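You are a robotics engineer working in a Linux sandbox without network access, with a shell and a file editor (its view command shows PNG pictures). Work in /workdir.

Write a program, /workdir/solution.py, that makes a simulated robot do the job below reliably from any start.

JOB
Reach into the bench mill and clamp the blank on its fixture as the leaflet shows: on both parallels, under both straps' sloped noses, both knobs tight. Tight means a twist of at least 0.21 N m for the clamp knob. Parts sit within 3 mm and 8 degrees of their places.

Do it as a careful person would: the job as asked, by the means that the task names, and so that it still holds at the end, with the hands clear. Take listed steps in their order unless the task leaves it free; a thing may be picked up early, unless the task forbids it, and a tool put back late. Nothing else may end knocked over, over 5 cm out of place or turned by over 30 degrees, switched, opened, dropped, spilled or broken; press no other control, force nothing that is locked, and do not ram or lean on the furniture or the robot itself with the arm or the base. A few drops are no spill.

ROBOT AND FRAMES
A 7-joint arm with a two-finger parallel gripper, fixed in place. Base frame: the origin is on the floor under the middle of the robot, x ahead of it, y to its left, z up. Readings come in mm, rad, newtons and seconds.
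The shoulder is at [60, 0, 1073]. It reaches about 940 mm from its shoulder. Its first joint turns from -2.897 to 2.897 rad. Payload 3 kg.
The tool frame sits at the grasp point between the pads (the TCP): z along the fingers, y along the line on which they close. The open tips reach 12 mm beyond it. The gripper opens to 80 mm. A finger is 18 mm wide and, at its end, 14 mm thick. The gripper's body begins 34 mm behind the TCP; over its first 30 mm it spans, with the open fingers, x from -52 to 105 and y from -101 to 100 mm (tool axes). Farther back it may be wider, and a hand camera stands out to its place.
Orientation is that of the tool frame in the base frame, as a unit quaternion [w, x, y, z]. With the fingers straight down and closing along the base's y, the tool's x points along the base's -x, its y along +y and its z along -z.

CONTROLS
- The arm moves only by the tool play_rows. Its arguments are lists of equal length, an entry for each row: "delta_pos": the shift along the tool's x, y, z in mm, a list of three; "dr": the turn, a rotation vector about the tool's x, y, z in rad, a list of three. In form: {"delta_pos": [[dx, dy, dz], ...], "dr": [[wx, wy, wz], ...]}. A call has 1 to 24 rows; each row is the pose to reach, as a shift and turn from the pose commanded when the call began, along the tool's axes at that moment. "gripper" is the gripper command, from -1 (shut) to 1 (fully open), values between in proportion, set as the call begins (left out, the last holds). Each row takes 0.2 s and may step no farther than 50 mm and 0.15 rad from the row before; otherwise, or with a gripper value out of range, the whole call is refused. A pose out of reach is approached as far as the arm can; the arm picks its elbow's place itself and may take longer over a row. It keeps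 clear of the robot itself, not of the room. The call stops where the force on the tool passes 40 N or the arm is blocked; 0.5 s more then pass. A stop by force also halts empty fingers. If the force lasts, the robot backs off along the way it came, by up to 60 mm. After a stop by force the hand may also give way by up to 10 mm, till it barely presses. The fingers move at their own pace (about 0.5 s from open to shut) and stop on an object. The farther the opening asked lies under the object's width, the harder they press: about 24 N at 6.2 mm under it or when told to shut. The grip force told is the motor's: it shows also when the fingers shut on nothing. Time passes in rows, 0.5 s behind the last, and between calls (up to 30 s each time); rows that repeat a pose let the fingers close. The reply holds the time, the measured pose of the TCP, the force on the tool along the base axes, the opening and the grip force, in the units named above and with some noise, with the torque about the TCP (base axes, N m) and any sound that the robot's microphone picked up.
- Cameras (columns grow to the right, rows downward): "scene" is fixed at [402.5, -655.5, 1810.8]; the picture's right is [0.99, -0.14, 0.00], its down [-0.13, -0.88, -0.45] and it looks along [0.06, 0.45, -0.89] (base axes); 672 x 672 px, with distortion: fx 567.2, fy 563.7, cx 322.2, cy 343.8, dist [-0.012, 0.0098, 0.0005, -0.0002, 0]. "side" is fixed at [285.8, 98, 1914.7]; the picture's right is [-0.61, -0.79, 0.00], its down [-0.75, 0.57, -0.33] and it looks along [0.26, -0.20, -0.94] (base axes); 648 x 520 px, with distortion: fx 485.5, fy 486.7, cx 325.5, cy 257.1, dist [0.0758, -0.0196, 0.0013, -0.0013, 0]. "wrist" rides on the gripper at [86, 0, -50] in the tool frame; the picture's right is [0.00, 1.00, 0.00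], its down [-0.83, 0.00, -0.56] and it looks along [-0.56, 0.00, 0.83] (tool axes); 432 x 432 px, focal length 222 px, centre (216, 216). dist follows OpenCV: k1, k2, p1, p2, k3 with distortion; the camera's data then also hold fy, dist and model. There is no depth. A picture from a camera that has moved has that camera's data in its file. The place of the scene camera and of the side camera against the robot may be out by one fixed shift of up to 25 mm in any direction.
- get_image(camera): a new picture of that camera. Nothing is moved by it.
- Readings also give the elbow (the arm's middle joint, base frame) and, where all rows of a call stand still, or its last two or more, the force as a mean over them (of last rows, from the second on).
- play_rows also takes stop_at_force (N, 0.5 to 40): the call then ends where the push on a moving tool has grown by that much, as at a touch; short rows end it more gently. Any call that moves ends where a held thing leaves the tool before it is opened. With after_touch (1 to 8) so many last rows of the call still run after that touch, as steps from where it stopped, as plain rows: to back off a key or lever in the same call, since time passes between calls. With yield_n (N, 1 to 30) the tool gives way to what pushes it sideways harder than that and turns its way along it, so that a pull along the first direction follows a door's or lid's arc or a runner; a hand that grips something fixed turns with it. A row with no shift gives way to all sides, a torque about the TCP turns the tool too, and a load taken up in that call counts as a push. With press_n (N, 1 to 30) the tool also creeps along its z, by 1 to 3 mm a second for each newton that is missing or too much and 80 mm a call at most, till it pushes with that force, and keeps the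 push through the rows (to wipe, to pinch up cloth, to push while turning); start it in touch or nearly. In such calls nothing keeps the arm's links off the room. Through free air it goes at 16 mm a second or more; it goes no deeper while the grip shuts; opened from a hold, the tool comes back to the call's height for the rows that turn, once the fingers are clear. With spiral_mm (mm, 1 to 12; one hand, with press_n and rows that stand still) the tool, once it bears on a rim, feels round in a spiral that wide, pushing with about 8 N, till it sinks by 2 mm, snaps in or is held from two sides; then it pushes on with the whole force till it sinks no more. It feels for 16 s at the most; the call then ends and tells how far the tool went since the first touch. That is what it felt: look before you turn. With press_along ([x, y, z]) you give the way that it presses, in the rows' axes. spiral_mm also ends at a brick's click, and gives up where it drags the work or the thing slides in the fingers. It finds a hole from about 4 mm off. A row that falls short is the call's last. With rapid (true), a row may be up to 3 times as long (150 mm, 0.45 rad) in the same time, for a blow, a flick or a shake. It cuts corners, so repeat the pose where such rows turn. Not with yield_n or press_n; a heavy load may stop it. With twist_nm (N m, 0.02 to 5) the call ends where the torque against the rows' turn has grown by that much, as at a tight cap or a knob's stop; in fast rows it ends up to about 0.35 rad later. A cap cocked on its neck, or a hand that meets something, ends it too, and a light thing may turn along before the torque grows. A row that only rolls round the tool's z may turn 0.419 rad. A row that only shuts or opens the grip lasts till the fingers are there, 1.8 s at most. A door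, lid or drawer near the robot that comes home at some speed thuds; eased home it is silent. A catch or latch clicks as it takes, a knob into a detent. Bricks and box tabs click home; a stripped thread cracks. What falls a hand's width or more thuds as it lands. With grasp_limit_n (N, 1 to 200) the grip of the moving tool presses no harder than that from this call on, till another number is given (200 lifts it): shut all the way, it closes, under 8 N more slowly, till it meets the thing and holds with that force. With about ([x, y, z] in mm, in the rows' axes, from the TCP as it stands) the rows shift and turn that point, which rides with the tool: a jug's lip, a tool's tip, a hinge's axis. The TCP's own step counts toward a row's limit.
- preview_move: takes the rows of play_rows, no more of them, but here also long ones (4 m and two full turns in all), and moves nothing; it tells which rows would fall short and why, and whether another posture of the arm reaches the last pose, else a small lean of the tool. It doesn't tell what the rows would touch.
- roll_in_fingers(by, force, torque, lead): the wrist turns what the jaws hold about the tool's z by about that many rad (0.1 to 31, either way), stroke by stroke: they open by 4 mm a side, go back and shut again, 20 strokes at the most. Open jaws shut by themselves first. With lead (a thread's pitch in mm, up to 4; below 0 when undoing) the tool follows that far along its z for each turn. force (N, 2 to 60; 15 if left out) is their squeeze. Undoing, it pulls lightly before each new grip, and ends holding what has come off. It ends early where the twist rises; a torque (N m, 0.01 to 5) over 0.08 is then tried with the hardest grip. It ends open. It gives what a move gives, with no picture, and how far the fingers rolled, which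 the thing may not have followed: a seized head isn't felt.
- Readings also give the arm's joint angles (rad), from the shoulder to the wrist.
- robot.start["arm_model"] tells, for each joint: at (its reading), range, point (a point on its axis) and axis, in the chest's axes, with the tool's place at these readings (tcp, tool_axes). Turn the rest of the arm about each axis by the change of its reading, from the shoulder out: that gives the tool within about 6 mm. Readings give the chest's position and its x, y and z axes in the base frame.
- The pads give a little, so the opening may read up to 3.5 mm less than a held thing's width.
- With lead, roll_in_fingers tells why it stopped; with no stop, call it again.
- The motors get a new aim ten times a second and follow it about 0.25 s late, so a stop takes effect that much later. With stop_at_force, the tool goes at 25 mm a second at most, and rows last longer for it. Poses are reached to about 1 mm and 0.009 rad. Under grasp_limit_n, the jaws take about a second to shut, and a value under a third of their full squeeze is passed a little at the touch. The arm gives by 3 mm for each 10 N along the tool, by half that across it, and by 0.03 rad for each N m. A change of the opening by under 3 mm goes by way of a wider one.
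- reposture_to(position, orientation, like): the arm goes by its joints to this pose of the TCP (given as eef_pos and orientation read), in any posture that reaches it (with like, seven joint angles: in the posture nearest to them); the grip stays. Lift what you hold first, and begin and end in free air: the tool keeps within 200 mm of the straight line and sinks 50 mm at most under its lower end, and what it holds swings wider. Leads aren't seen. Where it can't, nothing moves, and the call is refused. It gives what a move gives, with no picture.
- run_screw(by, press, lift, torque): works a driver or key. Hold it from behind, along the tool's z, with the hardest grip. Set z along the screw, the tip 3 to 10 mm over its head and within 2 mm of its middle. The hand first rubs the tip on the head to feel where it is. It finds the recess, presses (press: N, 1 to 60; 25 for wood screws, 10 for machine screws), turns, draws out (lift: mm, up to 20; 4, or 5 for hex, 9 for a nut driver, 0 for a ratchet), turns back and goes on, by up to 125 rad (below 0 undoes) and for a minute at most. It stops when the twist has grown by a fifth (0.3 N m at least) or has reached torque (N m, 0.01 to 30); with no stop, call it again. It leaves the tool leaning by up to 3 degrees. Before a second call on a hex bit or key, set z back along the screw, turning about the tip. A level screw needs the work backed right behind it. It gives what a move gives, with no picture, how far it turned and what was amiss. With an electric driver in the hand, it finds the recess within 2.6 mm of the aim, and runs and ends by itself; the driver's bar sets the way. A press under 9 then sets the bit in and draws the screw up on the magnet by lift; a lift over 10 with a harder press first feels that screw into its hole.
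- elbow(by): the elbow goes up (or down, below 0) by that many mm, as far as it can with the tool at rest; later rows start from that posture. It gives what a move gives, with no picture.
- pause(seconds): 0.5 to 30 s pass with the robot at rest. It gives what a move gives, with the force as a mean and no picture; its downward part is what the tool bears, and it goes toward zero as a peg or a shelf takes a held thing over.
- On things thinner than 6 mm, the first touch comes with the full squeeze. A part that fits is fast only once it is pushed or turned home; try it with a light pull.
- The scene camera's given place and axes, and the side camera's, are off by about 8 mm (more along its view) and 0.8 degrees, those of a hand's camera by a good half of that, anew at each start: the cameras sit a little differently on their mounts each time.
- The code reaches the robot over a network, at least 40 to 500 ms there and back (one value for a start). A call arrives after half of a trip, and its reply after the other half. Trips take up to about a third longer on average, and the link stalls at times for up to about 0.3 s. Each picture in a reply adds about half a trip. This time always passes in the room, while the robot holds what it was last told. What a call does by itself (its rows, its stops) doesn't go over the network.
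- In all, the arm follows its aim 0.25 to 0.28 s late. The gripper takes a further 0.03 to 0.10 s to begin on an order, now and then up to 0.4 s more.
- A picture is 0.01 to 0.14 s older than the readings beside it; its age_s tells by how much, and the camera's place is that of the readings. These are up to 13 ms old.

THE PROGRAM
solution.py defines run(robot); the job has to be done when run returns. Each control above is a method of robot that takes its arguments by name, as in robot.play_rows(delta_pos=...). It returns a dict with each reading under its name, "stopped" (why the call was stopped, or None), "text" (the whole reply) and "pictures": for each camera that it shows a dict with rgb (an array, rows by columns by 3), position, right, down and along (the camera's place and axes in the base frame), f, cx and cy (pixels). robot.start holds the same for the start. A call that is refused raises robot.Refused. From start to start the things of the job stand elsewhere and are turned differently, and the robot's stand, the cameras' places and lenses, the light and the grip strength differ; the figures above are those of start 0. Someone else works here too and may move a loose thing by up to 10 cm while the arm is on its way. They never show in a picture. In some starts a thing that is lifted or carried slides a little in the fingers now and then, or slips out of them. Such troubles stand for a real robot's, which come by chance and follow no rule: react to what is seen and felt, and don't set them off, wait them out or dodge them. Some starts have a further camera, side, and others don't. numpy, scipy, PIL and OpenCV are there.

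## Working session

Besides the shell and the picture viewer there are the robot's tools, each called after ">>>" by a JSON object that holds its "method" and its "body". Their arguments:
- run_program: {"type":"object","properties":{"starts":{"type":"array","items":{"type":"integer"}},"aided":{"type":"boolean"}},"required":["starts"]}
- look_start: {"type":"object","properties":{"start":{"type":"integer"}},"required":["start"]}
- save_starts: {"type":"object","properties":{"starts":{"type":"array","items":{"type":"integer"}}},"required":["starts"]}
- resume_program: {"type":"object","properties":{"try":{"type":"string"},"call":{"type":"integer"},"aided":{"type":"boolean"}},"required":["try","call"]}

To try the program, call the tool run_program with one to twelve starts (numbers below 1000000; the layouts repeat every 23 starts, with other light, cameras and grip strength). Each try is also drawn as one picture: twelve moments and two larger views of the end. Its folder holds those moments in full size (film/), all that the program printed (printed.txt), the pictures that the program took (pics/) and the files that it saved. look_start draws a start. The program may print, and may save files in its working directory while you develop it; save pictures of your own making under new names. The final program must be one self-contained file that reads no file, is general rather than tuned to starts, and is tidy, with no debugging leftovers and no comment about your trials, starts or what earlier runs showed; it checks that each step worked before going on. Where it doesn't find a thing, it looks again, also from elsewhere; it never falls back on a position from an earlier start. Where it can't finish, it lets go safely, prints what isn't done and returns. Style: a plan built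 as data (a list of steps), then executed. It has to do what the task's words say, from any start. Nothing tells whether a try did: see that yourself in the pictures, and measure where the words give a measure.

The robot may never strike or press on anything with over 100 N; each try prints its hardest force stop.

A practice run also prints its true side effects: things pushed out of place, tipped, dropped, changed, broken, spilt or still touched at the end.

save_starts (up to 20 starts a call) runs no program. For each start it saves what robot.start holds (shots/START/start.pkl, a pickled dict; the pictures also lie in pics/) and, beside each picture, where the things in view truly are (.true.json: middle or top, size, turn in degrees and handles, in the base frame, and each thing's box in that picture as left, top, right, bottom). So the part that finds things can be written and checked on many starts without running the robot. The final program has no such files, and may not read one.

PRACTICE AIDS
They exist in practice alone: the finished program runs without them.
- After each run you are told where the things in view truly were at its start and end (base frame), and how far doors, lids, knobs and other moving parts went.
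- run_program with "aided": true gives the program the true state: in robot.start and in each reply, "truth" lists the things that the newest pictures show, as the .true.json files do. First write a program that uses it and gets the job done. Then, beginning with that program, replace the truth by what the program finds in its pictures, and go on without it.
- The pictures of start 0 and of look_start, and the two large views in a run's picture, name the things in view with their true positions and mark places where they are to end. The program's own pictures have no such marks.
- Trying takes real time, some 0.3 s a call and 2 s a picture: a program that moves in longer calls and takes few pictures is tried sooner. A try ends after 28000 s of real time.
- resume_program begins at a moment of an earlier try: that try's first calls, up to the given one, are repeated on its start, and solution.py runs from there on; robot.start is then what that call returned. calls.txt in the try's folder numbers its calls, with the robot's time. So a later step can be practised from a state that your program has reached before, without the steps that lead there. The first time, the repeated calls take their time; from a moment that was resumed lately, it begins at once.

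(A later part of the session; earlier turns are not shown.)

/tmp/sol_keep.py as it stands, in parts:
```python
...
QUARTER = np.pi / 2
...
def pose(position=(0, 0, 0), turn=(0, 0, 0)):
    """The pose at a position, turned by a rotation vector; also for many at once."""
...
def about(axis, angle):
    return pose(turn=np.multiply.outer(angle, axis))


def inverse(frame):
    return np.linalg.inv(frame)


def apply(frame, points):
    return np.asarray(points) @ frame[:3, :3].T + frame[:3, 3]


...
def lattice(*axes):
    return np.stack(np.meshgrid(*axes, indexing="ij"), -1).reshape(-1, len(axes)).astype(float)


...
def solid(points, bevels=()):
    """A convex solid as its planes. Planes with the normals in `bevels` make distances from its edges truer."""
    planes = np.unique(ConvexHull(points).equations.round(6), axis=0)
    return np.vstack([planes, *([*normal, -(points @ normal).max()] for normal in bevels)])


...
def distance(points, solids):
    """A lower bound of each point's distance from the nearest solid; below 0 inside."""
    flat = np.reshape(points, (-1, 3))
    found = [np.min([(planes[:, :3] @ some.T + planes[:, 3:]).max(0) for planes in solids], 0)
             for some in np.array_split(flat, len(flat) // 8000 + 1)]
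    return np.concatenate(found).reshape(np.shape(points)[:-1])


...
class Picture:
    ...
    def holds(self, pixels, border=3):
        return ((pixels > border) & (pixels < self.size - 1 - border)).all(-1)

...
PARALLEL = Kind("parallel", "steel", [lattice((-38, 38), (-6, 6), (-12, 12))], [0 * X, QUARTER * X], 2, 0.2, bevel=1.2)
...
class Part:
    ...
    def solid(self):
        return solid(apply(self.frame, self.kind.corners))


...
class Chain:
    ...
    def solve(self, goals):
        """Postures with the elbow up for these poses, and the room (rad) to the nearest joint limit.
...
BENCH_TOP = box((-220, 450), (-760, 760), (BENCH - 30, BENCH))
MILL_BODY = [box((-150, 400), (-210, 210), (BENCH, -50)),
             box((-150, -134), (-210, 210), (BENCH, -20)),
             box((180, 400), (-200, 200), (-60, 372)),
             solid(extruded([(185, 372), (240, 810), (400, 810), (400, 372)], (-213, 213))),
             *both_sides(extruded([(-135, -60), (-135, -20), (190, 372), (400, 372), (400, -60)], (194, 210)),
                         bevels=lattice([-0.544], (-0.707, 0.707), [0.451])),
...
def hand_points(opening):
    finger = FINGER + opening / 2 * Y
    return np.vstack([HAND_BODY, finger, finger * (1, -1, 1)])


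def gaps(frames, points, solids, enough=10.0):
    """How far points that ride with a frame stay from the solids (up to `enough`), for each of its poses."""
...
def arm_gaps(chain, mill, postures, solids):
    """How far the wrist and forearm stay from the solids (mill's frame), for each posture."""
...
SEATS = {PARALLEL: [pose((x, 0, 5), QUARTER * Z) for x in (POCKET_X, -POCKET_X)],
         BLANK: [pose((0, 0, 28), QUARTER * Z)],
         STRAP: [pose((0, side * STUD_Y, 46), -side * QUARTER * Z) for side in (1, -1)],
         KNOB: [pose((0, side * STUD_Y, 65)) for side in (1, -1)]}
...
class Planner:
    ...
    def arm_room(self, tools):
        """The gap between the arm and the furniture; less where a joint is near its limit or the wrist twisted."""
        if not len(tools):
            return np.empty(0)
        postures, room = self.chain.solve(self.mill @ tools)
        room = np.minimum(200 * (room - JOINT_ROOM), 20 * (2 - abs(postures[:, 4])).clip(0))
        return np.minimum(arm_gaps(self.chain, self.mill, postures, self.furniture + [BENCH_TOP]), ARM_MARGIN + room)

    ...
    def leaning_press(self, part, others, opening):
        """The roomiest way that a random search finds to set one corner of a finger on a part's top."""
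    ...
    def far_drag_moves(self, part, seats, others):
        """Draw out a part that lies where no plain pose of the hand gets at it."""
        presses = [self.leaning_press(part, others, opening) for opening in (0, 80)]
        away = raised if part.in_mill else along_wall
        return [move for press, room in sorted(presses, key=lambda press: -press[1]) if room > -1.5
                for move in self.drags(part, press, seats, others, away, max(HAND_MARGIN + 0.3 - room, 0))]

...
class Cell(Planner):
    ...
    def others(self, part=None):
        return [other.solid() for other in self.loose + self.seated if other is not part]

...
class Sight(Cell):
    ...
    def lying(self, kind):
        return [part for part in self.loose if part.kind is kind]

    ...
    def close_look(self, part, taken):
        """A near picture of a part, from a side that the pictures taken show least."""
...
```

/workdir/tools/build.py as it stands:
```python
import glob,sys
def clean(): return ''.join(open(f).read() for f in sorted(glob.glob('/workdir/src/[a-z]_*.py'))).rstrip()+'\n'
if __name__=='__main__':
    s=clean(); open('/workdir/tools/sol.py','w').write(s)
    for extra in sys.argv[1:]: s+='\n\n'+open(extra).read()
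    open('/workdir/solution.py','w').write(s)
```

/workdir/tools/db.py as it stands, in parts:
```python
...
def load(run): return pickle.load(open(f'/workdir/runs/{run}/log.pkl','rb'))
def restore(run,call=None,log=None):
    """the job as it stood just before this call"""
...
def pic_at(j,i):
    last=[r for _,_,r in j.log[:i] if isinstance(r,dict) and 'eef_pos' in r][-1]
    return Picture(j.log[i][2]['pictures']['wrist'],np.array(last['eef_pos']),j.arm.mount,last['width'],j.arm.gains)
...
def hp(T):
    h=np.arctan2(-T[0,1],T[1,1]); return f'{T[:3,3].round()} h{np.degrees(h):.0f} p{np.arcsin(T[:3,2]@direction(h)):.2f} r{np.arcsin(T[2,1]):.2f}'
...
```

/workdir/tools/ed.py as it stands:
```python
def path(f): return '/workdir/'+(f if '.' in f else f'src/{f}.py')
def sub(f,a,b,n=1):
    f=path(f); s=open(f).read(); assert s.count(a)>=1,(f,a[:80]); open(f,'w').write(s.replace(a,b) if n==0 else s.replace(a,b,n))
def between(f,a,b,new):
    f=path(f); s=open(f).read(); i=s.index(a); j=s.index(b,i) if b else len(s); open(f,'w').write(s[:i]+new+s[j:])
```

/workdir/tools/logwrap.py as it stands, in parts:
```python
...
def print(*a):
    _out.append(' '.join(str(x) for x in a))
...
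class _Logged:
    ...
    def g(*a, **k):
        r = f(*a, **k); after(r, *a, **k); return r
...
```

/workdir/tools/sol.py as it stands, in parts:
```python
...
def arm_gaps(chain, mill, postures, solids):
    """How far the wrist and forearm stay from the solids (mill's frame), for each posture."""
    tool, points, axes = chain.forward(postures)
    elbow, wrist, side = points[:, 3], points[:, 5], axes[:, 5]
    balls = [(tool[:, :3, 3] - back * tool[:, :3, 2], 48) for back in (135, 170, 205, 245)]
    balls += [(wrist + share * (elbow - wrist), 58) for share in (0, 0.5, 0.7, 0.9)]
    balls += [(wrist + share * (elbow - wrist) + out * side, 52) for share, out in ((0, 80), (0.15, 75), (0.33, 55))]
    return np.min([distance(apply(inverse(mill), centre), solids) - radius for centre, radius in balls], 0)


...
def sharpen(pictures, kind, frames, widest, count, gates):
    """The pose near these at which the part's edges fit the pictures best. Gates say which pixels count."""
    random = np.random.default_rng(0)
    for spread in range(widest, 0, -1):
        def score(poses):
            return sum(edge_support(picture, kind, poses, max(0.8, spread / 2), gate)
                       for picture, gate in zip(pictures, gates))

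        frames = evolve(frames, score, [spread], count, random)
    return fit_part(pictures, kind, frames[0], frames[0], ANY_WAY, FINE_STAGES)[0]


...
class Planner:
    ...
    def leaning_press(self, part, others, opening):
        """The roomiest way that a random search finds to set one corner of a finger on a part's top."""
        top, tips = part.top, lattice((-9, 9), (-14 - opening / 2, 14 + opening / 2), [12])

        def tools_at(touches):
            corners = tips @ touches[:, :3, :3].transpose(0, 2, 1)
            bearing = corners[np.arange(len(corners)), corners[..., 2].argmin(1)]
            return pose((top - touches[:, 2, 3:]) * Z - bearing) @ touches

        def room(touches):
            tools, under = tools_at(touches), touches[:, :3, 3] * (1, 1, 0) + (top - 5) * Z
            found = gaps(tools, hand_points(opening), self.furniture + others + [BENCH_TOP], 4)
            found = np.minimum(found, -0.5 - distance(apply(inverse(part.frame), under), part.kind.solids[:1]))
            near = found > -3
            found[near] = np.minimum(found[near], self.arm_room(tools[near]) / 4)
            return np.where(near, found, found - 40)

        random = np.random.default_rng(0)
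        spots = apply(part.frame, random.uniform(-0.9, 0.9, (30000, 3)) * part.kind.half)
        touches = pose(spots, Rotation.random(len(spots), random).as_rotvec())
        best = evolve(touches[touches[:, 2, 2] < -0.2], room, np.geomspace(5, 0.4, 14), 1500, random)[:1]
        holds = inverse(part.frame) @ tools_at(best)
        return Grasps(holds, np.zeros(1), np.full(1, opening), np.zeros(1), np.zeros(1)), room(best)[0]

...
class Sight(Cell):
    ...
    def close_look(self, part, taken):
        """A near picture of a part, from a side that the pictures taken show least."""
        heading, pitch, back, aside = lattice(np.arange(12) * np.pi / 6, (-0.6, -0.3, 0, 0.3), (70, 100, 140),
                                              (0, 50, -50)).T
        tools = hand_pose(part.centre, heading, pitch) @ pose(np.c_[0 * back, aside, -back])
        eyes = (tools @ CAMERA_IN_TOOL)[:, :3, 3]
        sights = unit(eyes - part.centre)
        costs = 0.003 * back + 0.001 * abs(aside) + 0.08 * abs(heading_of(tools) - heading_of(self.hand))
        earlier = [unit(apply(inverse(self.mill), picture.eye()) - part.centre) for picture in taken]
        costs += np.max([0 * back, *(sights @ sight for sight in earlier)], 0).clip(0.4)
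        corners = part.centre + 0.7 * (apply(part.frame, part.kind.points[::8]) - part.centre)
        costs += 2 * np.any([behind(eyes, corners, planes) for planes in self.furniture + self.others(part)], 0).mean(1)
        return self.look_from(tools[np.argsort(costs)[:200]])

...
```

```bash
cd /workdir; cat > /tmp/e.py <<'E'
from ed import *
sub('e_arm','''    balls += [(wrist + share * (elbow - wrist) + out * side, 52) for share, out in ((0, 80), (0.15, 75), (0.33, 55))]
''','''    balls += [(wrist + share * (elbow - wrist) + out * side, radius)
              for share, out, radius in ((0, 80, 52), (0.15, 86, 42), (0.33, 55, 52))]
''')
between('f_plan','        top, tips = part.top, lattice','        random = np.random.default_rng(0)\n        spots','''        tips, planes = lattice((-9, 9), (-14 - opening / 2, 14 + opening / 2), [12]), part.solid()
        upper = planes[planes[:, 2] > 0.55]

        def spots_of(touches):
            heights = -(touches[:, :2, 3] @ upper[:, :2].T + upper[:, 3]) / upper[:, 2]
            return np.c_[touches[:, :2, 3], heights.min(1)]

        def tools_at(touches):
            corners = tips @ touches[:, :3, :3].transpose(0, 2, 1)
            bearing = corners[np.arange(len(corners)), corners[..., 2].argmin(1)]
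            return pose(spots_of(touches) - touches[:, :3, 3] - bearing) @ touches

        def room(touches):
            tools, under = tools_at(touches), apply(inverse(part.frame), spots_of(touches) - 5 * Z)
            found = np.min([gaps(tools, hand_points(opening), self.furniture + others + [BENCH_TOP], 4),
                            -0.5 - distance(under, part.kind.solids[:1]), (part.kind.half[0] - abs(under[:, 0])) / 6], 0)
            near = found > -3
            found[near] = np.minimum(found[near], self.arm_room(tools[near]) / 4)
            return np.where(near, found, found - 40)

''')
sub('h_sight','''(70, 100, 140),
                                              (0, 50, -50)).T''','''(70, 100, 140, 260),
                                              (0, 50, -50)).T''')
sub('h_sight','tools[np.argsort(costs)[:200]]','tools[np.argsort(costs)]')
E
PYTHONPATH=$PYTHONPATH:tools python3 /tmp/e.py; python3 tools/build.py tools/logwrap.py; cd tools; export OMP_NUM_THREADS=1 OPENBLAS_NUM_THREADS=1; cat > /tmp/k1.py <<'E'
from db import *
import time
run='032_start123'; log=load(run)
j=restore(run,85,log)
for extra,k,goal,r in pickle.load(open('../runs/033_start123/probe.pkl','rb')):
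    if k>5: print(extra,k,arm_gaps(j.chain,j.mill,np.array([r['joint angles']]),j.furniture).round(1),end='; ')
print()
part=j.lying(PARALLEL)[0]; o=j.others(part)
for frame in (part.frame, pose((125.7,230.4,-89.4),np.radians(14)*Z)@about(X,1.06), pose((134,233,-94),np.radians(5)*Z)@about(X,QUARTER)):
  part.frame=frame
  for op in (0,80):
    t=time.time(); g,room=j.leaning_press(part,o,op); T=part.frame@g.holds[0]
    q,r=j.chain.solve(j.mill@T)
    pts=apply(T,hand_points(op)); d=distance(pts,MILL_BODY); k=np.argsort(d)[:1]
    tips=apply(T,lattice((-9,9),(-14-op/2,14+op/2),[12])); 
    print(op,round(room,1),hp(T),'q',q[0].round(2),r.round(2),'arm',arm_gaps(j.chain,j.mill,q,j.furniture).round(1),'hand',d[k].round(1),'tip',tips[tips[:,2].argmin()].round(1),round(time.time()-t))
  for m in j.far_drag_moves(part,SEATS[PARALLEL][1:],o)[:12:2]: print('    ',m.grasp.openings,round(m.cost),(m.goal[:3,3]-part.centre).round(),round(m.slack,1))
j.travel=lambda g: print('travel',hp(inverse(j.mill)@g)); j.arm.look=lambda: None
t=time.time(); j.close_look(part,[pic_at(j,138)]); print(time.time()-t)
E
PYTHONPATH=$PYTHONPATH:. timeout 400 python3 /tmp/k1.py
```

```text
0 6 [0.4]; 0 7 [-2.1]; 0 8 [-4.4]; 0 9 [-6.]; -0.15 6 [-7.7]; -0.15 7 [-9.2]; 
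0 0.4 [114. 227. -56.] h-91 p0.60 r0.61 q [ 0.18  1.42  0.    0.57 -0.8   1.48 -3.32] [0.07] arm [6.8] hand [0.5] tip [111.4 227.6 -76. ] 3
80 0.9 [127. 227. -23.] h-91 p0.66 r0.96 q [ 0.21  1.43  0.    0.58 -1.06  1.54 -3.07] [0.08] arm [5.4] hand [1.4] tip [108.1 226.7 -76. ] 3
     80 146 [-55.  24.   0.] 1.4
     80 147 [-37.  16.   0.] 1.4
     80 151 [-20.   3.   0.] 1.4
     0 154 [-20.   3.   0.] 1.9
     0 156 [-20.   0.   0.] 1.9
0 1.4 [100. 231. -68.] h-91 p0.57 r0.49 q [ 0.18  1.43  0.    0.55 -0.68  1.48 -3.41] [0.05] arm [5.8] hand [2.8] tip [ 95.  232.6 -87.9] 3
80 2.1 [126. 230. -38.] h-94 p0.58 r0.80 q [ 0.19  1.42  0.    0.58 -0.92  1.48 -3.16] [0.08] arm [8.6] hand [3.3] tip [ 99.2 232.7 -87.4] 3
     80 142 [-51.  31.   0.] 0.2
     80 144 [-34.  21.   0.] 0.2
     80 146 [-40.   0.   0.] 0.2
0 1.0 [107. 239. -68.] h-90 p0.54 r0.50 q [ 0.17  1.44  0.    0.54 -0.69  1.44 -3.42] [0.04] arm [4.3] hand [7.5] tip [101.4 240.1 -88. ] 3
80 1.7 [130. 233. -38.] h-101 p0.46 r0.83 q [ 0.18  1.43  0.    0.56 -0.91  1.46 -3.09] [0.06] arm [6.9] hand [2.] tip [105.7 240.4 -88. ] 3
     80 141 [-54.  25.   0.] 0.6
     80 143 [-36.  17.   0.] 0.6
     80 145 [-60.   0.   0.] 0.6
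     0 151 [-18.   8.   0.] 1.3
travel [ 91. 316.  22.] h150 p-0.60 r0.00
0.19419455528259277
```

```bash
cd /workdir && ls && wc -l src/*.py && grep -n -E '.{121,}' src/*.py; cat src/i_job.py
```

```text
pics
runs
shots
solution.py
src
start0
tools
view
   153 src/a_head.py
   132 src/b_camera.py
   168 src/c_mill.py
   279 src/d_parts.py
   209 src/e_arm.py
   104 src/e_fallen.py
   355 src/f_plan.py
   151 src/g_cell.py
   196 src/h_sight.py
   267 src/i_job.py
  2014 total
src/f_plan.py:302:                            -0.5 - distance(under, part.kind.solids[:1]), (part.kind.half[0] - abs(under[:, 0])) / 6], 0)
# ------------------------------------------------------------------------------------ handling the parts

ENGAGEMENT = {PARALLEL: (40, 7), BLANK: (25, 10), STRAP: (32, 20), KNOB: (18, 6)}
SEATED = 2.5
MOVES_PER_SEAT = 15
DRAG_FORCE = 8.0
THREAD_PITCH = 1.25
TIGHT_TWIST, SNUG_TWIST, FIRM_TWIST = 0.24, 0.3, 0.38
STROKE_FROM, STROKE_TO, MOST_STROKES = -2.2, 0.8, 20


class Job(Sight):
    """Takes the parts from the bench to their seats."""

    def __init__(self, robot):
        super().__init__(robot)
        self.held, self.tried, self.taken_places = np.eye(4), [], []

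    def go(self, tool, pace=25.0):
        if not self.arm.line(self.mill @ tool, pace):
            raise Trouble(f"the arm was stopped ({self.arm.reply['stopped']})")

    def next_move(self, kind):
        """The best move that the arm can get to and that has not come to nothing twice."""
        for move in self.moves(self.lying(kind), self.free_seats(kind), self.loose + self.seated + self.taken_places):
            repeats = sum(np.all(np.less(apart(move.tool, tool), (4, 0.1))) for tool in self.tried)
            if repeats < 2 and self.route(self.mill @ move.away(move.tool), opening=move.grasp.openings):
                self.tried.append(move.tool)
                return move
        return None

    def approach(self, move):
        """Hover over the part and look at it. Tells whether the move still fits."""
        self.arm.grip(move.grasp.openings)
        self.travel(self.mill @ move.away(move.tool))
        part = self.find_again(move.part)
        if part is None:
            return False
        if move.way == "drag":
            move.goal = shifted(part.frame, move.goal[:3, 3] - move.part.centre)
        move.part = part
        costs = self.tightness(move.tool[None], move.grasp.openings, self.others(part), move.away, move.slack + 1)
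        return np.isfinite(costs[0])

    def hold(self, kind, held):
        """Note the held part's pose in the tool's frame."""
        self.held, self.load = held, apply(held, kind.points)

    def take(self, move):
        """Close the fingers on the part. Tells whether they hold it."""
        arm, part, grasp = self.arm, move.part, move.grasp
        self.go(move.away(move.tool, 35))
        if arm.feel(self.mill @ move.tool, 4):
            self.go(raised(self.hand, 1))
        if apart(self.hand, move.tool)[0] < 4.5:
            held = inverse(self.hand) @ part.frame
            held[1, 3] = inverse(grasp.holds)[1, 3]
            arm.grip(0)
            if abs(arm.opening - grasp.widths + 1) < 3.5:
                self.loose.remove(part)
                self.hold(part.kind, held)
                arm.held_width = arm.opening
                return True
            arm.grip(grasp.openings)
        self.tried.append(move.tool)
        self.go(move.away(move.tool))
        self.look_again(part)
        return False

    def bring(self, kind, goal, height):
        """Carry the held part to a height above its goal, and see there how it sits in the fingers."""
        self.travel(self.mill @ raised(goal @ inverse(self.held), height))
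        self.hold(kind, fit_held(self.arm.look(), kind, self.held))

    def height_over(self, goal):
        return (self.hand @ self.held - goal)[2, 3]

    def lower(self, goal, approach, engagement, beyond):
        """Lower the held part toward its goal, up to a touch."""
        arm, tool = self.arm, goal @ inverse(self.held)
        self.go(raised(tool, approach), 15)
        if not arm.feel(self.mill @ raised(tool, engagement + 3), 5):
            arm.feel(self.mill @ raised(tool, -beyond), 1.5)

    def let_go(self, opening):
        self.load = np.empty((0, 3))
        self.arm.grip(min(opening, 80))

    def put_down(self, move, goal):
        part = Part(move.part.kind, goal)
        self.bring(part.kind, goal, 45)
        self.lower(goal, 18, 0, 16)
        if goal is move.goal and self.height_over(goal) > 9:
            self.taken_places.append(part)
            self.go(raised(self.hand, 30), 12)
            raise Trouble("something lies where it was to go")
        self.let_go(move.grasp.openings)
        self.loose.append(part)
        self.go(way_out(part)(self.hand))
        self.look_again(part)

    def carry(self, move):
        if self.take(move):
            self.go(move.away(self.hand), 12)
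            self.put_down(move, move.goal)

    def drag(self, move):
        arm, part, tool = self.arm, move.part, move.tool
        self.go(move.away(tool, 20))
        self.go(raised(tool, 6))
        if arm.feel(self.mill @ raised(tool, part.centre[2] - part.top), 1.5, 2):
            shift = self.mill[:3, :3] @ (move.goal[:3, 3] - part.centre)
            count = int(np.linalg.norm(shift) / 6) + 2
            start = self.hand
            for rows in np.array_split(np.arange(count), count // 12 + 1):
                path = [shifted(arm.aim, shift * step / count) for step in np.r_[0, 0, rows - rows[0] + 1, len(rows)]]
                if arm.press(path, DRAG_FORCE)["stopped"] or (start - self.hand)[2, 3] > 13:
                    break
            part.frame, part.range = shifted(part.frame, (self.hand - start)[:3, 3] * (1, 1, 0)), np.inf
        self.go(raised(self.hand, 8))
        self.go(move.away(self.hand, HOVER - 8))
        self.look_again(part)

    def insert(self, kind, seat):
        """Lower the held part into its seat, feeling for the way in."""
        approach, engagement = ENGAGEMENT[kind]
        for _ in range(3):
            self.bring(kind, seat, approach + 8)
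            self.lower(seat, approach, engagement, 4)
            if kind is not KNOB and self.height_over(seat) > SEATED:
                self.arm.press([self.arm.aim] * 3, 10, spiral_mm=3)
            if self.height_over(seat) < (engagement + 5 if kind is KNOB else SEATED):
                return
            self.go(raised(self.hand, approach + 8 - self.height_over(seat)), 12)
        raise Trouble(f"the {kind.name} does not go in")

    def wound_back(self, tool):
        """The tool's pose, rolled to where the last joint has room for a stroke."""
        return tool @ about(Z, STROKE_FROM - self.chain.solve(self.mill @ tool)[0][0, 6])

    def start_thread(self, seat):
        """Set the held knob on its stud and turn it without letting go, until it withstands a light pull."""
        arm = self.arm
        for _ in range(4):
            self.insert(KNOB, seat)
            arm.press(arm.aim @ about(Z, np.linspace(0, STROKE_TO - arm.joints[6], 14)), 4)
            started = self.hand
            if arm.feel(self.mill @ raised(started, 7), 1.5, 9):
                self.go(started)
                return
            self.go(raised(self.hand, 15))
        raise Trouble("the thread does not catch")

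    def run_down(self):
        """Run the knob down its stud, stroke by stroke, until its twist rises."""
        arm, start, rolled = self.arm, self.wound_back(self.hand), 0.0
        self.let_go(arm.opening + 16)
        for _ in range(MOST_STROKES):
            arm.roll(STROKE_FROM - arm.joints[6])
            self.go(raised(start, -THREAD_PITCH * rolled / (2 * np.pi)))
            stroke = STROKE_TO - arm.joints[6]
            reply = arm.note(arm.robot.roll_in_fingers(by=stroke, force=20, torque=SNUG_TWIST, lead=THREAD_PITCH))
            arm.aim, rolled = arm.tool, rolled + stroke
            if reply["stopped"]:
                return

    def pull_up(self):
        """Turn the knob on in small steps with the hardest grip. Gives the greatest twist that it bore."""
        arm, twists, borne = self.arm, [], 0.0
        arm.grip(0)
        while borne < FIRM_TWIST and len(twists) < 28 and arm.opening > 25 and not arm.reply["stopped"]:
            twists.append(arm.rows(arm.aim @ about(Z, [0.03, 0.06]))["ft_torque"][2])
            borne = max(borne, sum(twists[-4:]) / 4)
        return borne

    def fasten(self, move):
        """Screw the held knob down on its stud. Tells whether it is tight."""
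        if not on_stud(move.part, move.goal):
            self.go(move.away(self.hand), 12)
            wound_back = self.wound_back(move.goal @ inverse(self.held)) @ self.held
            self.start_thread(Part(KNOB, move.goal).twin_nearest(wound_back))
        self.run_down()
        twist = self.pull_up()
        print(f"a knob bears a twist of {twist:.2f} N m")
        self.let_go(move.grasp.openings)
        return twist > TIGHT_TWIST

    def seat(self, move):
        """Take the part to its seat, and look whether it is there."""
        part, fast = Part(move.part.kind, move.goal), True
        if not self.take(move):
            return
        if part.kind is KNOB:
            fast = self.fasten(move)
        else:
            self.go(move.away(self.hand), 12)
            self.insert(part.kind, part.frame)
            self.let_go(move.grasp.widths + 2 * LETTING_GO)
        self.go(raised(self.hand))
        self.inspect(part, [self.arm.look()], may_be_seated=fast)

    def attempt(self, move):
        """Make a move; where it is stopped with the part in the fingers, put that back."""
        try:
            if self.approach(move):
                getattr(self, move.way)(move)
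        except Trouble as trouble:
            print(f"a move with a {move.part.kind.name} was given up: {trouble}")
            if len(self.load):
                self.put_down(move, move.part.frame)

    def install(self, kind):
        """Put the parts of a kind in their seats."""
        second_looks = 2
        for _ in range(MOVES_PER_SEAT * len(SEATS[kind])):
            if self.missing(kind):
                self.search(kind)
            if not self.free_seats(kind):
                return
            move = self.next_move(kind)
            if move is None and not second_looks:
                raise Trouble(f"a {kind.name} cannot be {'reached' if self.lying(kind) else 'found'}")
            if move is None:
                self.loose, second_looks = [part for part in self.loose if part.kind is not kind], second_looks - 1
                continue
            try:
                self.attempt(move)
            except Lost:
                print(f"a {kind.name} slipped out of the fingers")
                self.let_go(move.grasp.openings)
                self.arm.line(self.mill @ raised(self.hand, np.clip(20 - self.hand[2, 3], 0, 20)))
                self.observe(self.arm.look())
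        if self.free_seats(kind):
            raise Trouble(f"a {kind.name} could not be seated")

    def withdraw(self):
        """Set down what the fingers may still hold, and take the hand away from the fixture."""
        arm = self.arm
        if len(self.load):
            arm.held_width = 0.0
            arm.feel(shifted(arm.aim, (BENCH - self.hand[2, 3]) * Z), 5)
            self.let_go(arm.opening + 2 * LETTING_GO)
            arm.line(raised(arm.aim, 50))
        if self.first_views:
            self.travel(self.first_views[0].tool)


PLAN = [("the fixture found", Job.find_fixture),
        ("the parts looked for", Job.survey),
        ("both parallels in their pockets", Job.install, PARALLEL),
        ("the blank on the parallels", Job.install, BLANK),
        ("both straps on their studs, noses on the blank", Job.install, STRAP),
        ("both knobs tight", Job.install, KNOB),
        ("the hand clear", Job.withdraw)]


def run(robot):
    job = Job(robot)
    for index, (name, action, *arguments) in enumerate(PLAN):
        try:
            action(job, *arguments)
        except (Trouble, robot.Refused) as trouble:
            with contextlib.suppress(Trouble, robot.Refused):
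                job.withdraw()
            print(f"stopped: {trouble}; not done: {'; '.join(step[0] for step in PLAN[index:-1])}")
            return
        print(f"done: {name}")
```

```bash
cd /workdir && cat src/f_plan.py
```

```text
# ------------------------------------------------------------------------------------- choosing moves

PAD = lattice(np.linspace(-7.5, 7.5, 6), [0], np.linspace(-6.5, 10.5, 7))
SHUT_TIPS = lattice((-9, 9), (-14, 14), [12])
HOVER = 70.0
HAND_MARGIN, ARM_MARGIN = 2.0, 8.0
LETTING_GO = 3.0
WIDE = 55.0
SEATS = {PARALLEL: [pose((x, 0, 5), QUARTER * Z) for x in (POCKET_X, -POCKET_X)],
         BLANK: [pose((0, 0, 28), QUARTER * Z)],
         STRAP: [pose((0, side * STUD_Y, 46), -side * QUARTER * Z) for side in (1, -1)],
         KNOB: [pose((0, side * STUD_Y, 65)) for side in (1, -1)]}
OPEN_BENCH = lattice(range(-160, 81, 40), [side * y for y in range(280, 501, 40) for side in (1, -1)], [BENCH])


@dataclass
class Grasps:
    """Ways to hold a part or press on it: the tool's poses in the part's frame, and what goes with each."""
    holds: np.ndarray
    widths: np.ndarray
    openings: np.ndarray
    pads: np.ndarray
    costs: np.ndarray

    def __len__(self):
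        return len(self.costs)

    def __getitem__(self, which):
        return Grasps(*(column[which] for column in vars(self).values()))

    def by_cost(self):
        return self[np.argsort(self.costs, kind="stable")[:np.isfinite(self.costs).sum()]]


@dataclass
class Move:
    """The next thing to do with a part: "seat" it, or "carry" or "drag" it to a handier place."""
    way: str
    part: Part
    grasp: Grasps
    goal: np.ndarray
    cost: float
    away: Callable
    slack: float = 0.0

    @property
    def tool(self):
        return self.part.frame @ self.grasp.holds


def on_stud(part, seat):
    """Whether a part is a knob that sits on this seat's stud, tight or not."""
    offset = part.centre - seat[:3, 3]
    return part.kind is KNOB and part.upright and np.hypot(*offset[:2]) < 4 and -3 < offset[2] < 12


def length_heading(kind, frames):
    """The heading of a part's length; for a knob on its side, of its axis."""
    level = abs(frames[..., 2:3, 2]) > 0.9 if kind is KNOB else abs(frames[..., 2:3, 0]) < 0.7
    lengthwise = np.where(level, frames[..., :2, 0], frames[..., :2, 2])
    return np.arctan2(lengthwise[..., 1], lengthwise[..., 0])


def heading_of(tools):
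    """The hand's heading, counted so that the last joint's stop lies where the count wraps."""
    return (np.arctan2(-tools[..., 0, 1], tools[..., 1, 1]) + 2.3) % (2 * np.pi)


def grasps_on(part, pitches=np.arange(-9, 7) * 0.125, offsets=(0, 3, 6, 10, 16, 24, 31),
              rises=(-9, -6, -4, -2, 0, 2, 5)):
    """The ways to close the pads on two sides of a part, the plainest first."""
    kind, axes = part.kind, part.frame[:3, :3].T
    across = np.vstack([axes, -axes])
    if kind is KNOB:
        level = unit(np.cross(axes[2], Z + 0.01 * X))
        across = Rotation.from_rotvec(np.outer(np.arange(24) * np.pi / 12, axes[2])).apply(level)
        offsets = [offset for offset in offsets if offset < (7 if part.upright else 11)]
    if kind is STRAP and part.upright:
        across = across[[1, 4]]
    across = across[abs(across[:, 2]) < 0.6]
    ahead = unit(np.cross(across, Z))
    sides = pose(np.tile(part.centre, (len(across), 1)))
    sides[:, :3, :3] = np.stack([ahead, across, np.cross(ahead, across)], 2)
    spans = apply_each(inverse(sides) @ part.frame, kind.corners)
    side, pitch, offset, rise = lattice(range(len(sides)), pitches, np.union1d(offsets, np.negative(offsets)), rises).T
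    side = side.astype(int)
    places = np.c_[offset, 0 * rise, spans[side, :, 2].max(1) + rise]
    holds = inverse(part.frame) @ sides[side] @ hand_pose(places, 0, pitch)
    widths = np.ptp(spans[..., 1], axis=1).round()[side]
    sunk = (widths / 2 - 1.5)[:, None, None] * holds[:, None, :3, 1]
    pads = np.min([(distance(apply_each(holds, PAD) + way * sunk, kind.solids[:1]) < 0).mean(1) for way in (1, -1)], 0)
    costs = 10 * abs(pitch) + 10 * abs(across[side, 2]) + 0.25 * abs(offset)
    costs += 22 * (0.8 - pads).clip(0) + 5.0 * (widths > WIDE)
    usable = np.flatnonzero((widths < 77) & (pads > 0.18))
    usable = usable[gaps(holds[usable], HAND_BODY, kind.solids[:1], 3) > 2]
    both = np.r_[usable, usable[widths[usable] < 70]]
    narrow = np.arange(len(both)) >= len(usable)
    openings = np.minimum(widths[both] + np.where(narrow, 5, 14), 80)
    return Grasps(holds[both], widths[both], openings, pads[both], costs[both] + 2.0 * narrow).by_cost()


def setting_down(kind, grasps):
    """For each grasp the best way to put the part on a level: a cost, the quarter turns that it will
    still lack to be upright, and its pose over the origin, along x, as it is let go."""
    pitch, roll = np.vstack([lattice(np.arange(-18, 13) * 0.0625, [0]), lattice([0], (-0.55, 0.55))]).T
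    tools = hand_pose((0, 0, 0), 0, pitch, roll)[:, None]
    frames = tools @ inverse(grasps.holds)
    upward = frames[..., 2, :3]
    tilt = np.arccos(np.clip(abs(upward[..., 2]) if kind.colour == "steel" else upward[..., 2], -1, 1))
    lacking = np.where(tilt < kind.settles, 0, np.round(tilt / QUARTER))
    lean = np.maximum(abs(tilt - lacking * QUARTER), 0 if kind is KNOB else abs(upward[..., 0]))
    foot = lowest(frames, kind.corners)
    drop = (foot - lowest(tools, hand_points(0)) + 2).clip(0)
    costs = 100 * lacking + 20 * lean + 2 * drop + (3 * abs(pitch) + 30 * abs(roll))[:, None]
    costs[(lean > kind.settles) | (drop > 8)] = np.inf
    best = costs.argmin(0), np.arange(len(grasps))
    frames = frames[best]
    frames[:, :3, 3] = np.outer((drop - foot)[best] + frames[:, 2, 3], Z)
    return costs[best], lacking[best], about(Z, -length_heading(kind, frames)) @ frames


def presses_on(part):
    """The ways to set the shut fingertips on a lying part's top, the plainest first."""
    length = length_heading(part.kind, part.frame)
    spots = apply(about(Z, length), lattice((0, 12, -12, 24, -24, 32, -32), (0, 16, -16), [part.top - part.centre[2]]))
    around = (part.centre + spots - 0.5 * Z)[:, None] + 5 * direction(length + np.arange(4) * QUARTER)
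    backed = distance(apply(inverse(part.frame), around), part.kind.solids[:1]).max(1) < 0
    spots = spots[backed | ~spots[:, :2].any(1)]
    heading, pitch, roll = lattice(np.arange(24) * np.pi / 12, np.arange(-6, 5) * 0.19, (0, 0.2, -0.2, 0.4, -0.4)).T
    tools = hand_pose((0, 0, 0), heading, pitch, roll)
    tips = apply_each(tools, SHUT_TIPS)
    bearing = np.exp(tips[..., 2:].min(1, keepdims=True) - tips[..., 2:])
    touch = (tips * bearing).sum(1) / bearing.sum(1)
    holds = np.concatenate([inverse(part.frame) @ pose(part.centre + spot - touch) @ tools for spot in spots])
    costs = 6 * abs(pitch) + 20 * abs(roll) + 4.0 * (pitch * roll != 0) + 12.0 * (abs(pitch) < 0.3)
    costs = np.add.outer(0.15 * np.linalg.norm(spots[:, :2], axis=1), costs * (3 if part.kind is KNOB else 1)).ravel()
    return Grasps(holds, *np.zeros((3, len(costs))), costs).by_cost()


def backed_off(tools, length=HOVER):
    """The tool's poses drawn back, halfway between straight up and against the fingers' direction."""
    return pose(length * unit(Z - tools[..., :3, 2])) @ tools


def raised(tools, length=HOVER):
    return pose(length * Z) @ tools


def along_wall(tools, length=HOVER):
    """The tool's poses drawn up and toward the mill's front, and a little away from its side."""
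    return pose(length * unit(Z - X + 0.25 * Y * np.sign(tools[..., 1:2, 3]))) @ tools


def way_out(part):
    """How the hand comes to a part and leaves with it: among the fixture's pins, straight up."""
    return raised if (abs(part.centre[:2]) < (50, 100)).all() else backed_off


class Planner:
    """Finds moves, in the mill's frame, that the arm can make without touching anything."""

    def __init__(self, chain, mill):
        self.chain, self.mill = chain, mill
        self.leaflet = ROOM_FOR_LEAFLET

    @property
    def furniture(self):
        return MILL_BODY + FIXTURE_BODY + [BACK_OF_BENCH, self.leaflet]

    def arm_room(self, tools):
        """The gap between the arm and the furniture; less where a joint is near its limit or the wrist twisted."""
        if not len(tools):
            return np.empty(0)
        postures, room = self.chain.solve(self.mill @ tools)
        room = np.minimum(200 * (room - JOINT_ROOM), 20 * (2 - abs(postures[:, 4])).clip(0))
        return np.minimum(arm_gaps(self.chain, self.mill, postures, self.furniture + [BENCH_TOP]), ARM_MARGIN + room)

    def tightness(self, tools, openings, others, away=backed_off, slack=0.0):
        """A cost for coming to and leaving each pose with little room; infinite where it can't be done."""
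        hand, arm = np.full((2, len(tools)), 60.0)
        openings = np.broadcast_to(openings, len(tools))
        for length in (0, HOVER, 25):
            for opening in np.unique(openings):
                some = (openings == opening) & (hand >= HAND_MARGIN) & (arm >= ARM_MARGIN)
                poses, points = away(tools[some], length), hand_points(opening)
                above_bench = lowest(poses, points) - BENCH
                room = gaps(poses, points, self.furniture + others, 6) + slack
                room = np.minimum(room, 3 * (above_bench + slack) - 3.5)
                hand[some] = np.minimum(hand[some], room)
            some = (hand >= HAND_MARGIN) & (arm >= ARM_MARGIN) & (length != 25)
            arm[some] = np.minimum(arm[some], self.arm_room(away(tools[some], length)) + 4 * slack)
        costs = (6 - hand).clip(0) + 0.2 * (25 - arm).clip(0)
        return np.where((hand >= HAND_MARGIN) & (arm >= ARM_MARGIN), costs, np.inf)

    def possible(self, grasps, part, others, enough):
        """The best of the grasps that can be taken on the part where it lies, with their tightness."""
        costs = np.full(len(grasps), np.inf)
        for start in range(0, len(grasps), 200):
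            some = grasps[start:start + 200]
            tightness = self.tightness(part.frame @ some.holds, some.openings, others, way_out(part))
            costs[start:start + 200] = some.costs + tightness
            if (costs < some.costs[-1] + 4).sum() >= enough:
                break
        return replace(grasps, costs=costs).by_cost()[:enough]

    def costs_at(self, frames, grasps, others, away=backed_off, slack=0.0):
        """A table of what each grasp costs with the part at each pose."""
        tools = (frames[:, None] @ grasps.holds).reshape(-1, 4, 4)
        costs = self.tightness(tools, np.tile(grasps.openings, len(frames)), others, away, slack)
        return costs.reshape(len(frames), len(grasps)) + grasps.costs

    def seating(self, part, grasps, seats, others):
        """For each grasp the cost of seating the part with it, and the part's pose in the handiest seat."""
        frames = np.array([seat @ twin for seat in seats for twin in part.kind.twins])
        turns = heading_of(frames[:, None] @ grasps.holds) - heading_of(part.frame @ grasps.holds)
        letting_go = replace(grasps, openings=np.minimum(grasps.widths + 2 * LETTING_GO, 80))
        costs = self.costs_at(frames, letting_go, others, raised) + abs(turns)
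        costs += np.repeat(3.0 * np.arange(len(seats)), len(part.kind.twins))[:, None]
        return costs.min(0), frames[costs.argmin(0)]

    def seat_moves(self, part, seats, others):
        """Take the part where it lies and put it in one of the seats."""
        if not part.upright:
            return []
        pitches, offsets = ([0], [0]) if part.kind is KNOB else (np.arange(-6, 7) * 0.125, (0, 5, 10, 16))
        grasps = grasps_on(part, pitches, offsets)
        grasps = grasps[(grasps.pads > 0.3) & (grasps.widths < WIDE)]
        for enough in (4,) if part.kind is KNOB else (40, 400):
            some = self.possible(grasps, part, others, enough)
            costs, goals = self.seating(part, some, [seat for seat in seats if on_stud(part, seat)] or seats, others)
            if np.isfinite(costs).any() or len(some) < enough:
                break
        return [Move("seat", part, some[index], goals[index], costs[index], way_out(part))
                for index in np.argsort(costs)[:3] if np.isfinite(costs[index])]

    def next_grasps(self, kind, rest, seats):
        """A few grasps that take a part on from a way of lying: to one of the seats, or else toward upright."""
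        part = Part(kind, shifted(rest, -lowest(rest, kind.corners) * Z))
        if part.upright:
            grasps = grasps_on(part, [0] if kind is KNOB else np.arange(-2, 3) * 0.25, [0], [0])
            grasps = grasps[(grasps.widths < WIDE) & (grasps.openings > grasps.widths + 9)][::4 if kind is KNOB else 1]
            further = np.where(np.isfinite(self.seating(part, grasps, seats, [])[0]), 0, 50)
        else:
            grasps = grasps_on(part)
            grasps = grasps[lowest(part.frame @ grasps.holds, hand_points(0)) > 2]
            further = setting_down(kind, grasps)[0]
        grasps = replace(grasps, costs=grasps.costs + further).by_cost()[:6]
        return replace(grasps, costs=grasps.costs - grasps.costs[:1])

    def free(self, kind, frames, others, margin):
        """Whether the part would lie on the bench with this margin all round, at each pose."""
        footprints = apply_each(frames, kind.corners) * (1, 1, 0) + (BENCH - 15) * Z
        on_bench = distance(footprints, [BENCH_TOP]).max(1) < -min(margin, 12)
        return on_bench & (gaps(frames, kind.points, self.furniture + others, margin + 1) >= margin)

    def carry_moves(self, part, seats, others):
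        """Take the part any way it can be taken, and set it down more upright or in a handier place."""
        kind, grasps = part.kind, grasps_on(part)
        grasps = replace(grasps, costs=grasps.costs + setting_down(kind, grasps)[0]).by_cost()
        grasps = self.possible(grasps, part, others, 12)
        if not len(grasps):
            return []
        _, lacking, poses = setting_down(kind, grasps)
        rest = kind.rests[0] if lacking[0] == 0 else kind.rests[-1] if lacking[0] == 2 else kind.rests[1]
        if kind is STRAP and lacking[0] == 1 and poses[0, 2, 1] < 0:
            rest = kind.rests[2]
        following = self.next_grasps(kind, rest, seats)
        spots = OPEN_BENCH[np.argsort(np.linalg.norm(OPEN_BENCH - part.centre, axis=1))]
        for some in np.array_split(spots, 6):
            places = (pose(some)[:, None] @ about(Z, np.arange(12) * np.pi / 6)).reshape(-1, 4, 4)
            places = places[self.free(kind, places @ rest, others, 25)]
            costs = 0.02 * np.linalg.norm(places[:, :3, 3] - part.centre, axis=1)
            costs += 0.04 * (-70 - places[:, 0, 3]).clip(0)
            costs += 2 * self.costs_at(places @ rest, following, others).min(1, initial=np.inf)
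            best = np.argsort(costs)[:min(np.isfinite(costs).sum(), 40)]
            putting = replace(grasps, holds=poses @ grasps.holds)
            table = self.costs_at(places[best], putting, others) + costs[best, None]
            table += abs(heading_of(places[best, None] @ putting.holds) - heading_of(part.frame @ grasps.holds))
            if np.isfinite(table).any():
                goals = places[best[table.argmin(0)]] @ poses
                return [Move("carry", part, grasps[index], goals[index], table[:, index].min(), way_out(part))
                        for index in np.argsort(table.min(0))[:3] if np.isfinite(table[:, index]).any()]
        return []

    def leaning_press(self, part, others, opening):
        """The roomiest way that a random search finds to set one corner of a finger on a part's top."""
        tips, planes = lattice((-9, 9), (-14 - opening / 2, 14 + opening / 2), [12]), part.solid()
        upper = planes[planes[:, 2] > 0.55]

        def spots_of(touches):
            heights = -(touches[:, :2, 3] @ upper[:, :2].T + upper[:, 3]) / upper[:, 2]
            return np.c_[touches[:, :2, 3], heights.min(1)]

        def tools_at(touches):
            corners = tips @ touches[:, :3, :3].transpose(0, 2, 1)
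            bearing = corners[np.arange(len(corners)), corners[..., 2].argmin(1)]
            return pose(spots_of(touches) - touches[:, :3, 3] - bearing) @ touches

        def room(touches):
            tools, under = tools_at(touches), apply(inverse(part.frame), spots_of(touches) - 5 * Z)
            found = np.min([gaps(tools, hand_points(opening), self.furniture + others + [BENCH_TOP], 4),
                            -0.5 - distance(under, part.kind.solids[:1]), (part.kind.half[0] - abs(under[:, 0])) / 6], 0)
            near = found > -3
            found[near] = np.minimum(found[near], self.arm_room(tools[near]) / 4)
            return np.where(near, found, found - 40)

        random = np.random.default_rng(0)
        spots = apply(part.frame, random.uniform(-0.9, 0.9, (30000, 3)) * part.kind.half)
        touches = pose(spots, Rotation.random(len(spots), random).as_rotvec())
        best = evolve(touches[touches[:, 2, 2] < -0.2], room, np.geomspace(5, 0.4, 14), 1500, random)[:1]
        holds = inverse(part.frame) @ tools_at(best)
        return Grasps(holds, np.zeros(1), np.full(1, opening), np.zeros(1), np.zeros(1)), room(best)[0]

    def far_drag_moves(self, part, seats, others):
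        """Draw out a part that lies where no plain pose of the hand gets at it."""
        presses = [self.leaning_press(part, others, opening) for opening in (0, 80)]
        away = raised if part.in_mill else along_wall
        return [move for press, room in sorted(presses, key=lambda press: -press[1]) if room > -1.5
                for move in self.drags(part, press, seats, others, away, max(HAND_MARGIN + 0.3 - room, 0))]

    def drag_moves(self, part, seats, others):
        return self.drags(part, self.possible(presses_on(part), part, others, 30), seats, others, way_out(part))

    def drags(self, part, presses, seats, others, away, slack=0.0):
        """Slide the part along, under the fingertips, to where it can be taken or toward there."""
        heading = length_heading(part.kind, part.frame)
        ways = np.vstack([direction(heading + np.arange(24) * np.pi / 12), -X, Y, -Y])
        margin = min(gaps(part.frame, part.kind.points, self.furniture + others, 8)[0] - 1, 7)
        sideways = np.linalg.norm(np.cross(ways, direction(heading)), axis=1) ** 2
        tipping = sideways * (10 if part.kind is PARALLEL and part.upright else 0)
        trial = self.next_grasps(part.kind, part.frame, seats)
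        costs, moves = np.tile(presses.costs, (len(ways), 1)) + tipping[:, None], []
        for length in np.arange(1, 15) * 20.0:
            goals, effort = pose(length * ways) @ part.frame, 40 + 0.06 * length
            going = np.isfinite(costs).any(1) & self.free(part.kind, goals, others, margin)
            going &= self.free(part.kind, pose(-10 * ways) @ goals, others, margin)
            costs[~going] = np.inf
            if not going.any() or (moves and min(move.cost for move in moves) < effort + presses.costs[0]):
                break
            there = self.costs_at(goals[going], presses, others, away, slack) + tipping[going, None]
            costs[going] = np.maximum(costs[going], there)
            going = np.flatnonzero(np.isfinite(costs).any(1))
            after = self.costs_at(goals[going], trial, others).min(1, initial=np.inf)
            remote = np.linalg.norm(abs(goals[going, :2, 3] + 110 * X[:2]) - (0, 350), axis=1)
            after += 0.15 * (-130 - goals[going, 0, 3]).clip(0)
            for way, rest in zip(going, np.minimum(after, 30 + 0.3 * remote)):
                press, cost = presses[costs[way].argmin()], effort + costs[way].min() + rest
                moves.append(Move("drag", part, press, goals[way], cost, away, slack))
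        return sorted(moves, key=lambda move: move.cost)[:6]

    def moves(self, wanted, seats, parts):
        """The moves that bring one of the wanted parts nearer to a seat, the most promising first."""
        for find in (self.seat_moves, self.carry_moves, self.drag_moves, self.far_drag_moves):
            found = [find(part, seats, [other.solid() for other in parts if other is not part]) for part in wanted]
            yield from sorted(itertools.chain(*found), key=lambda move: move.cost)
```

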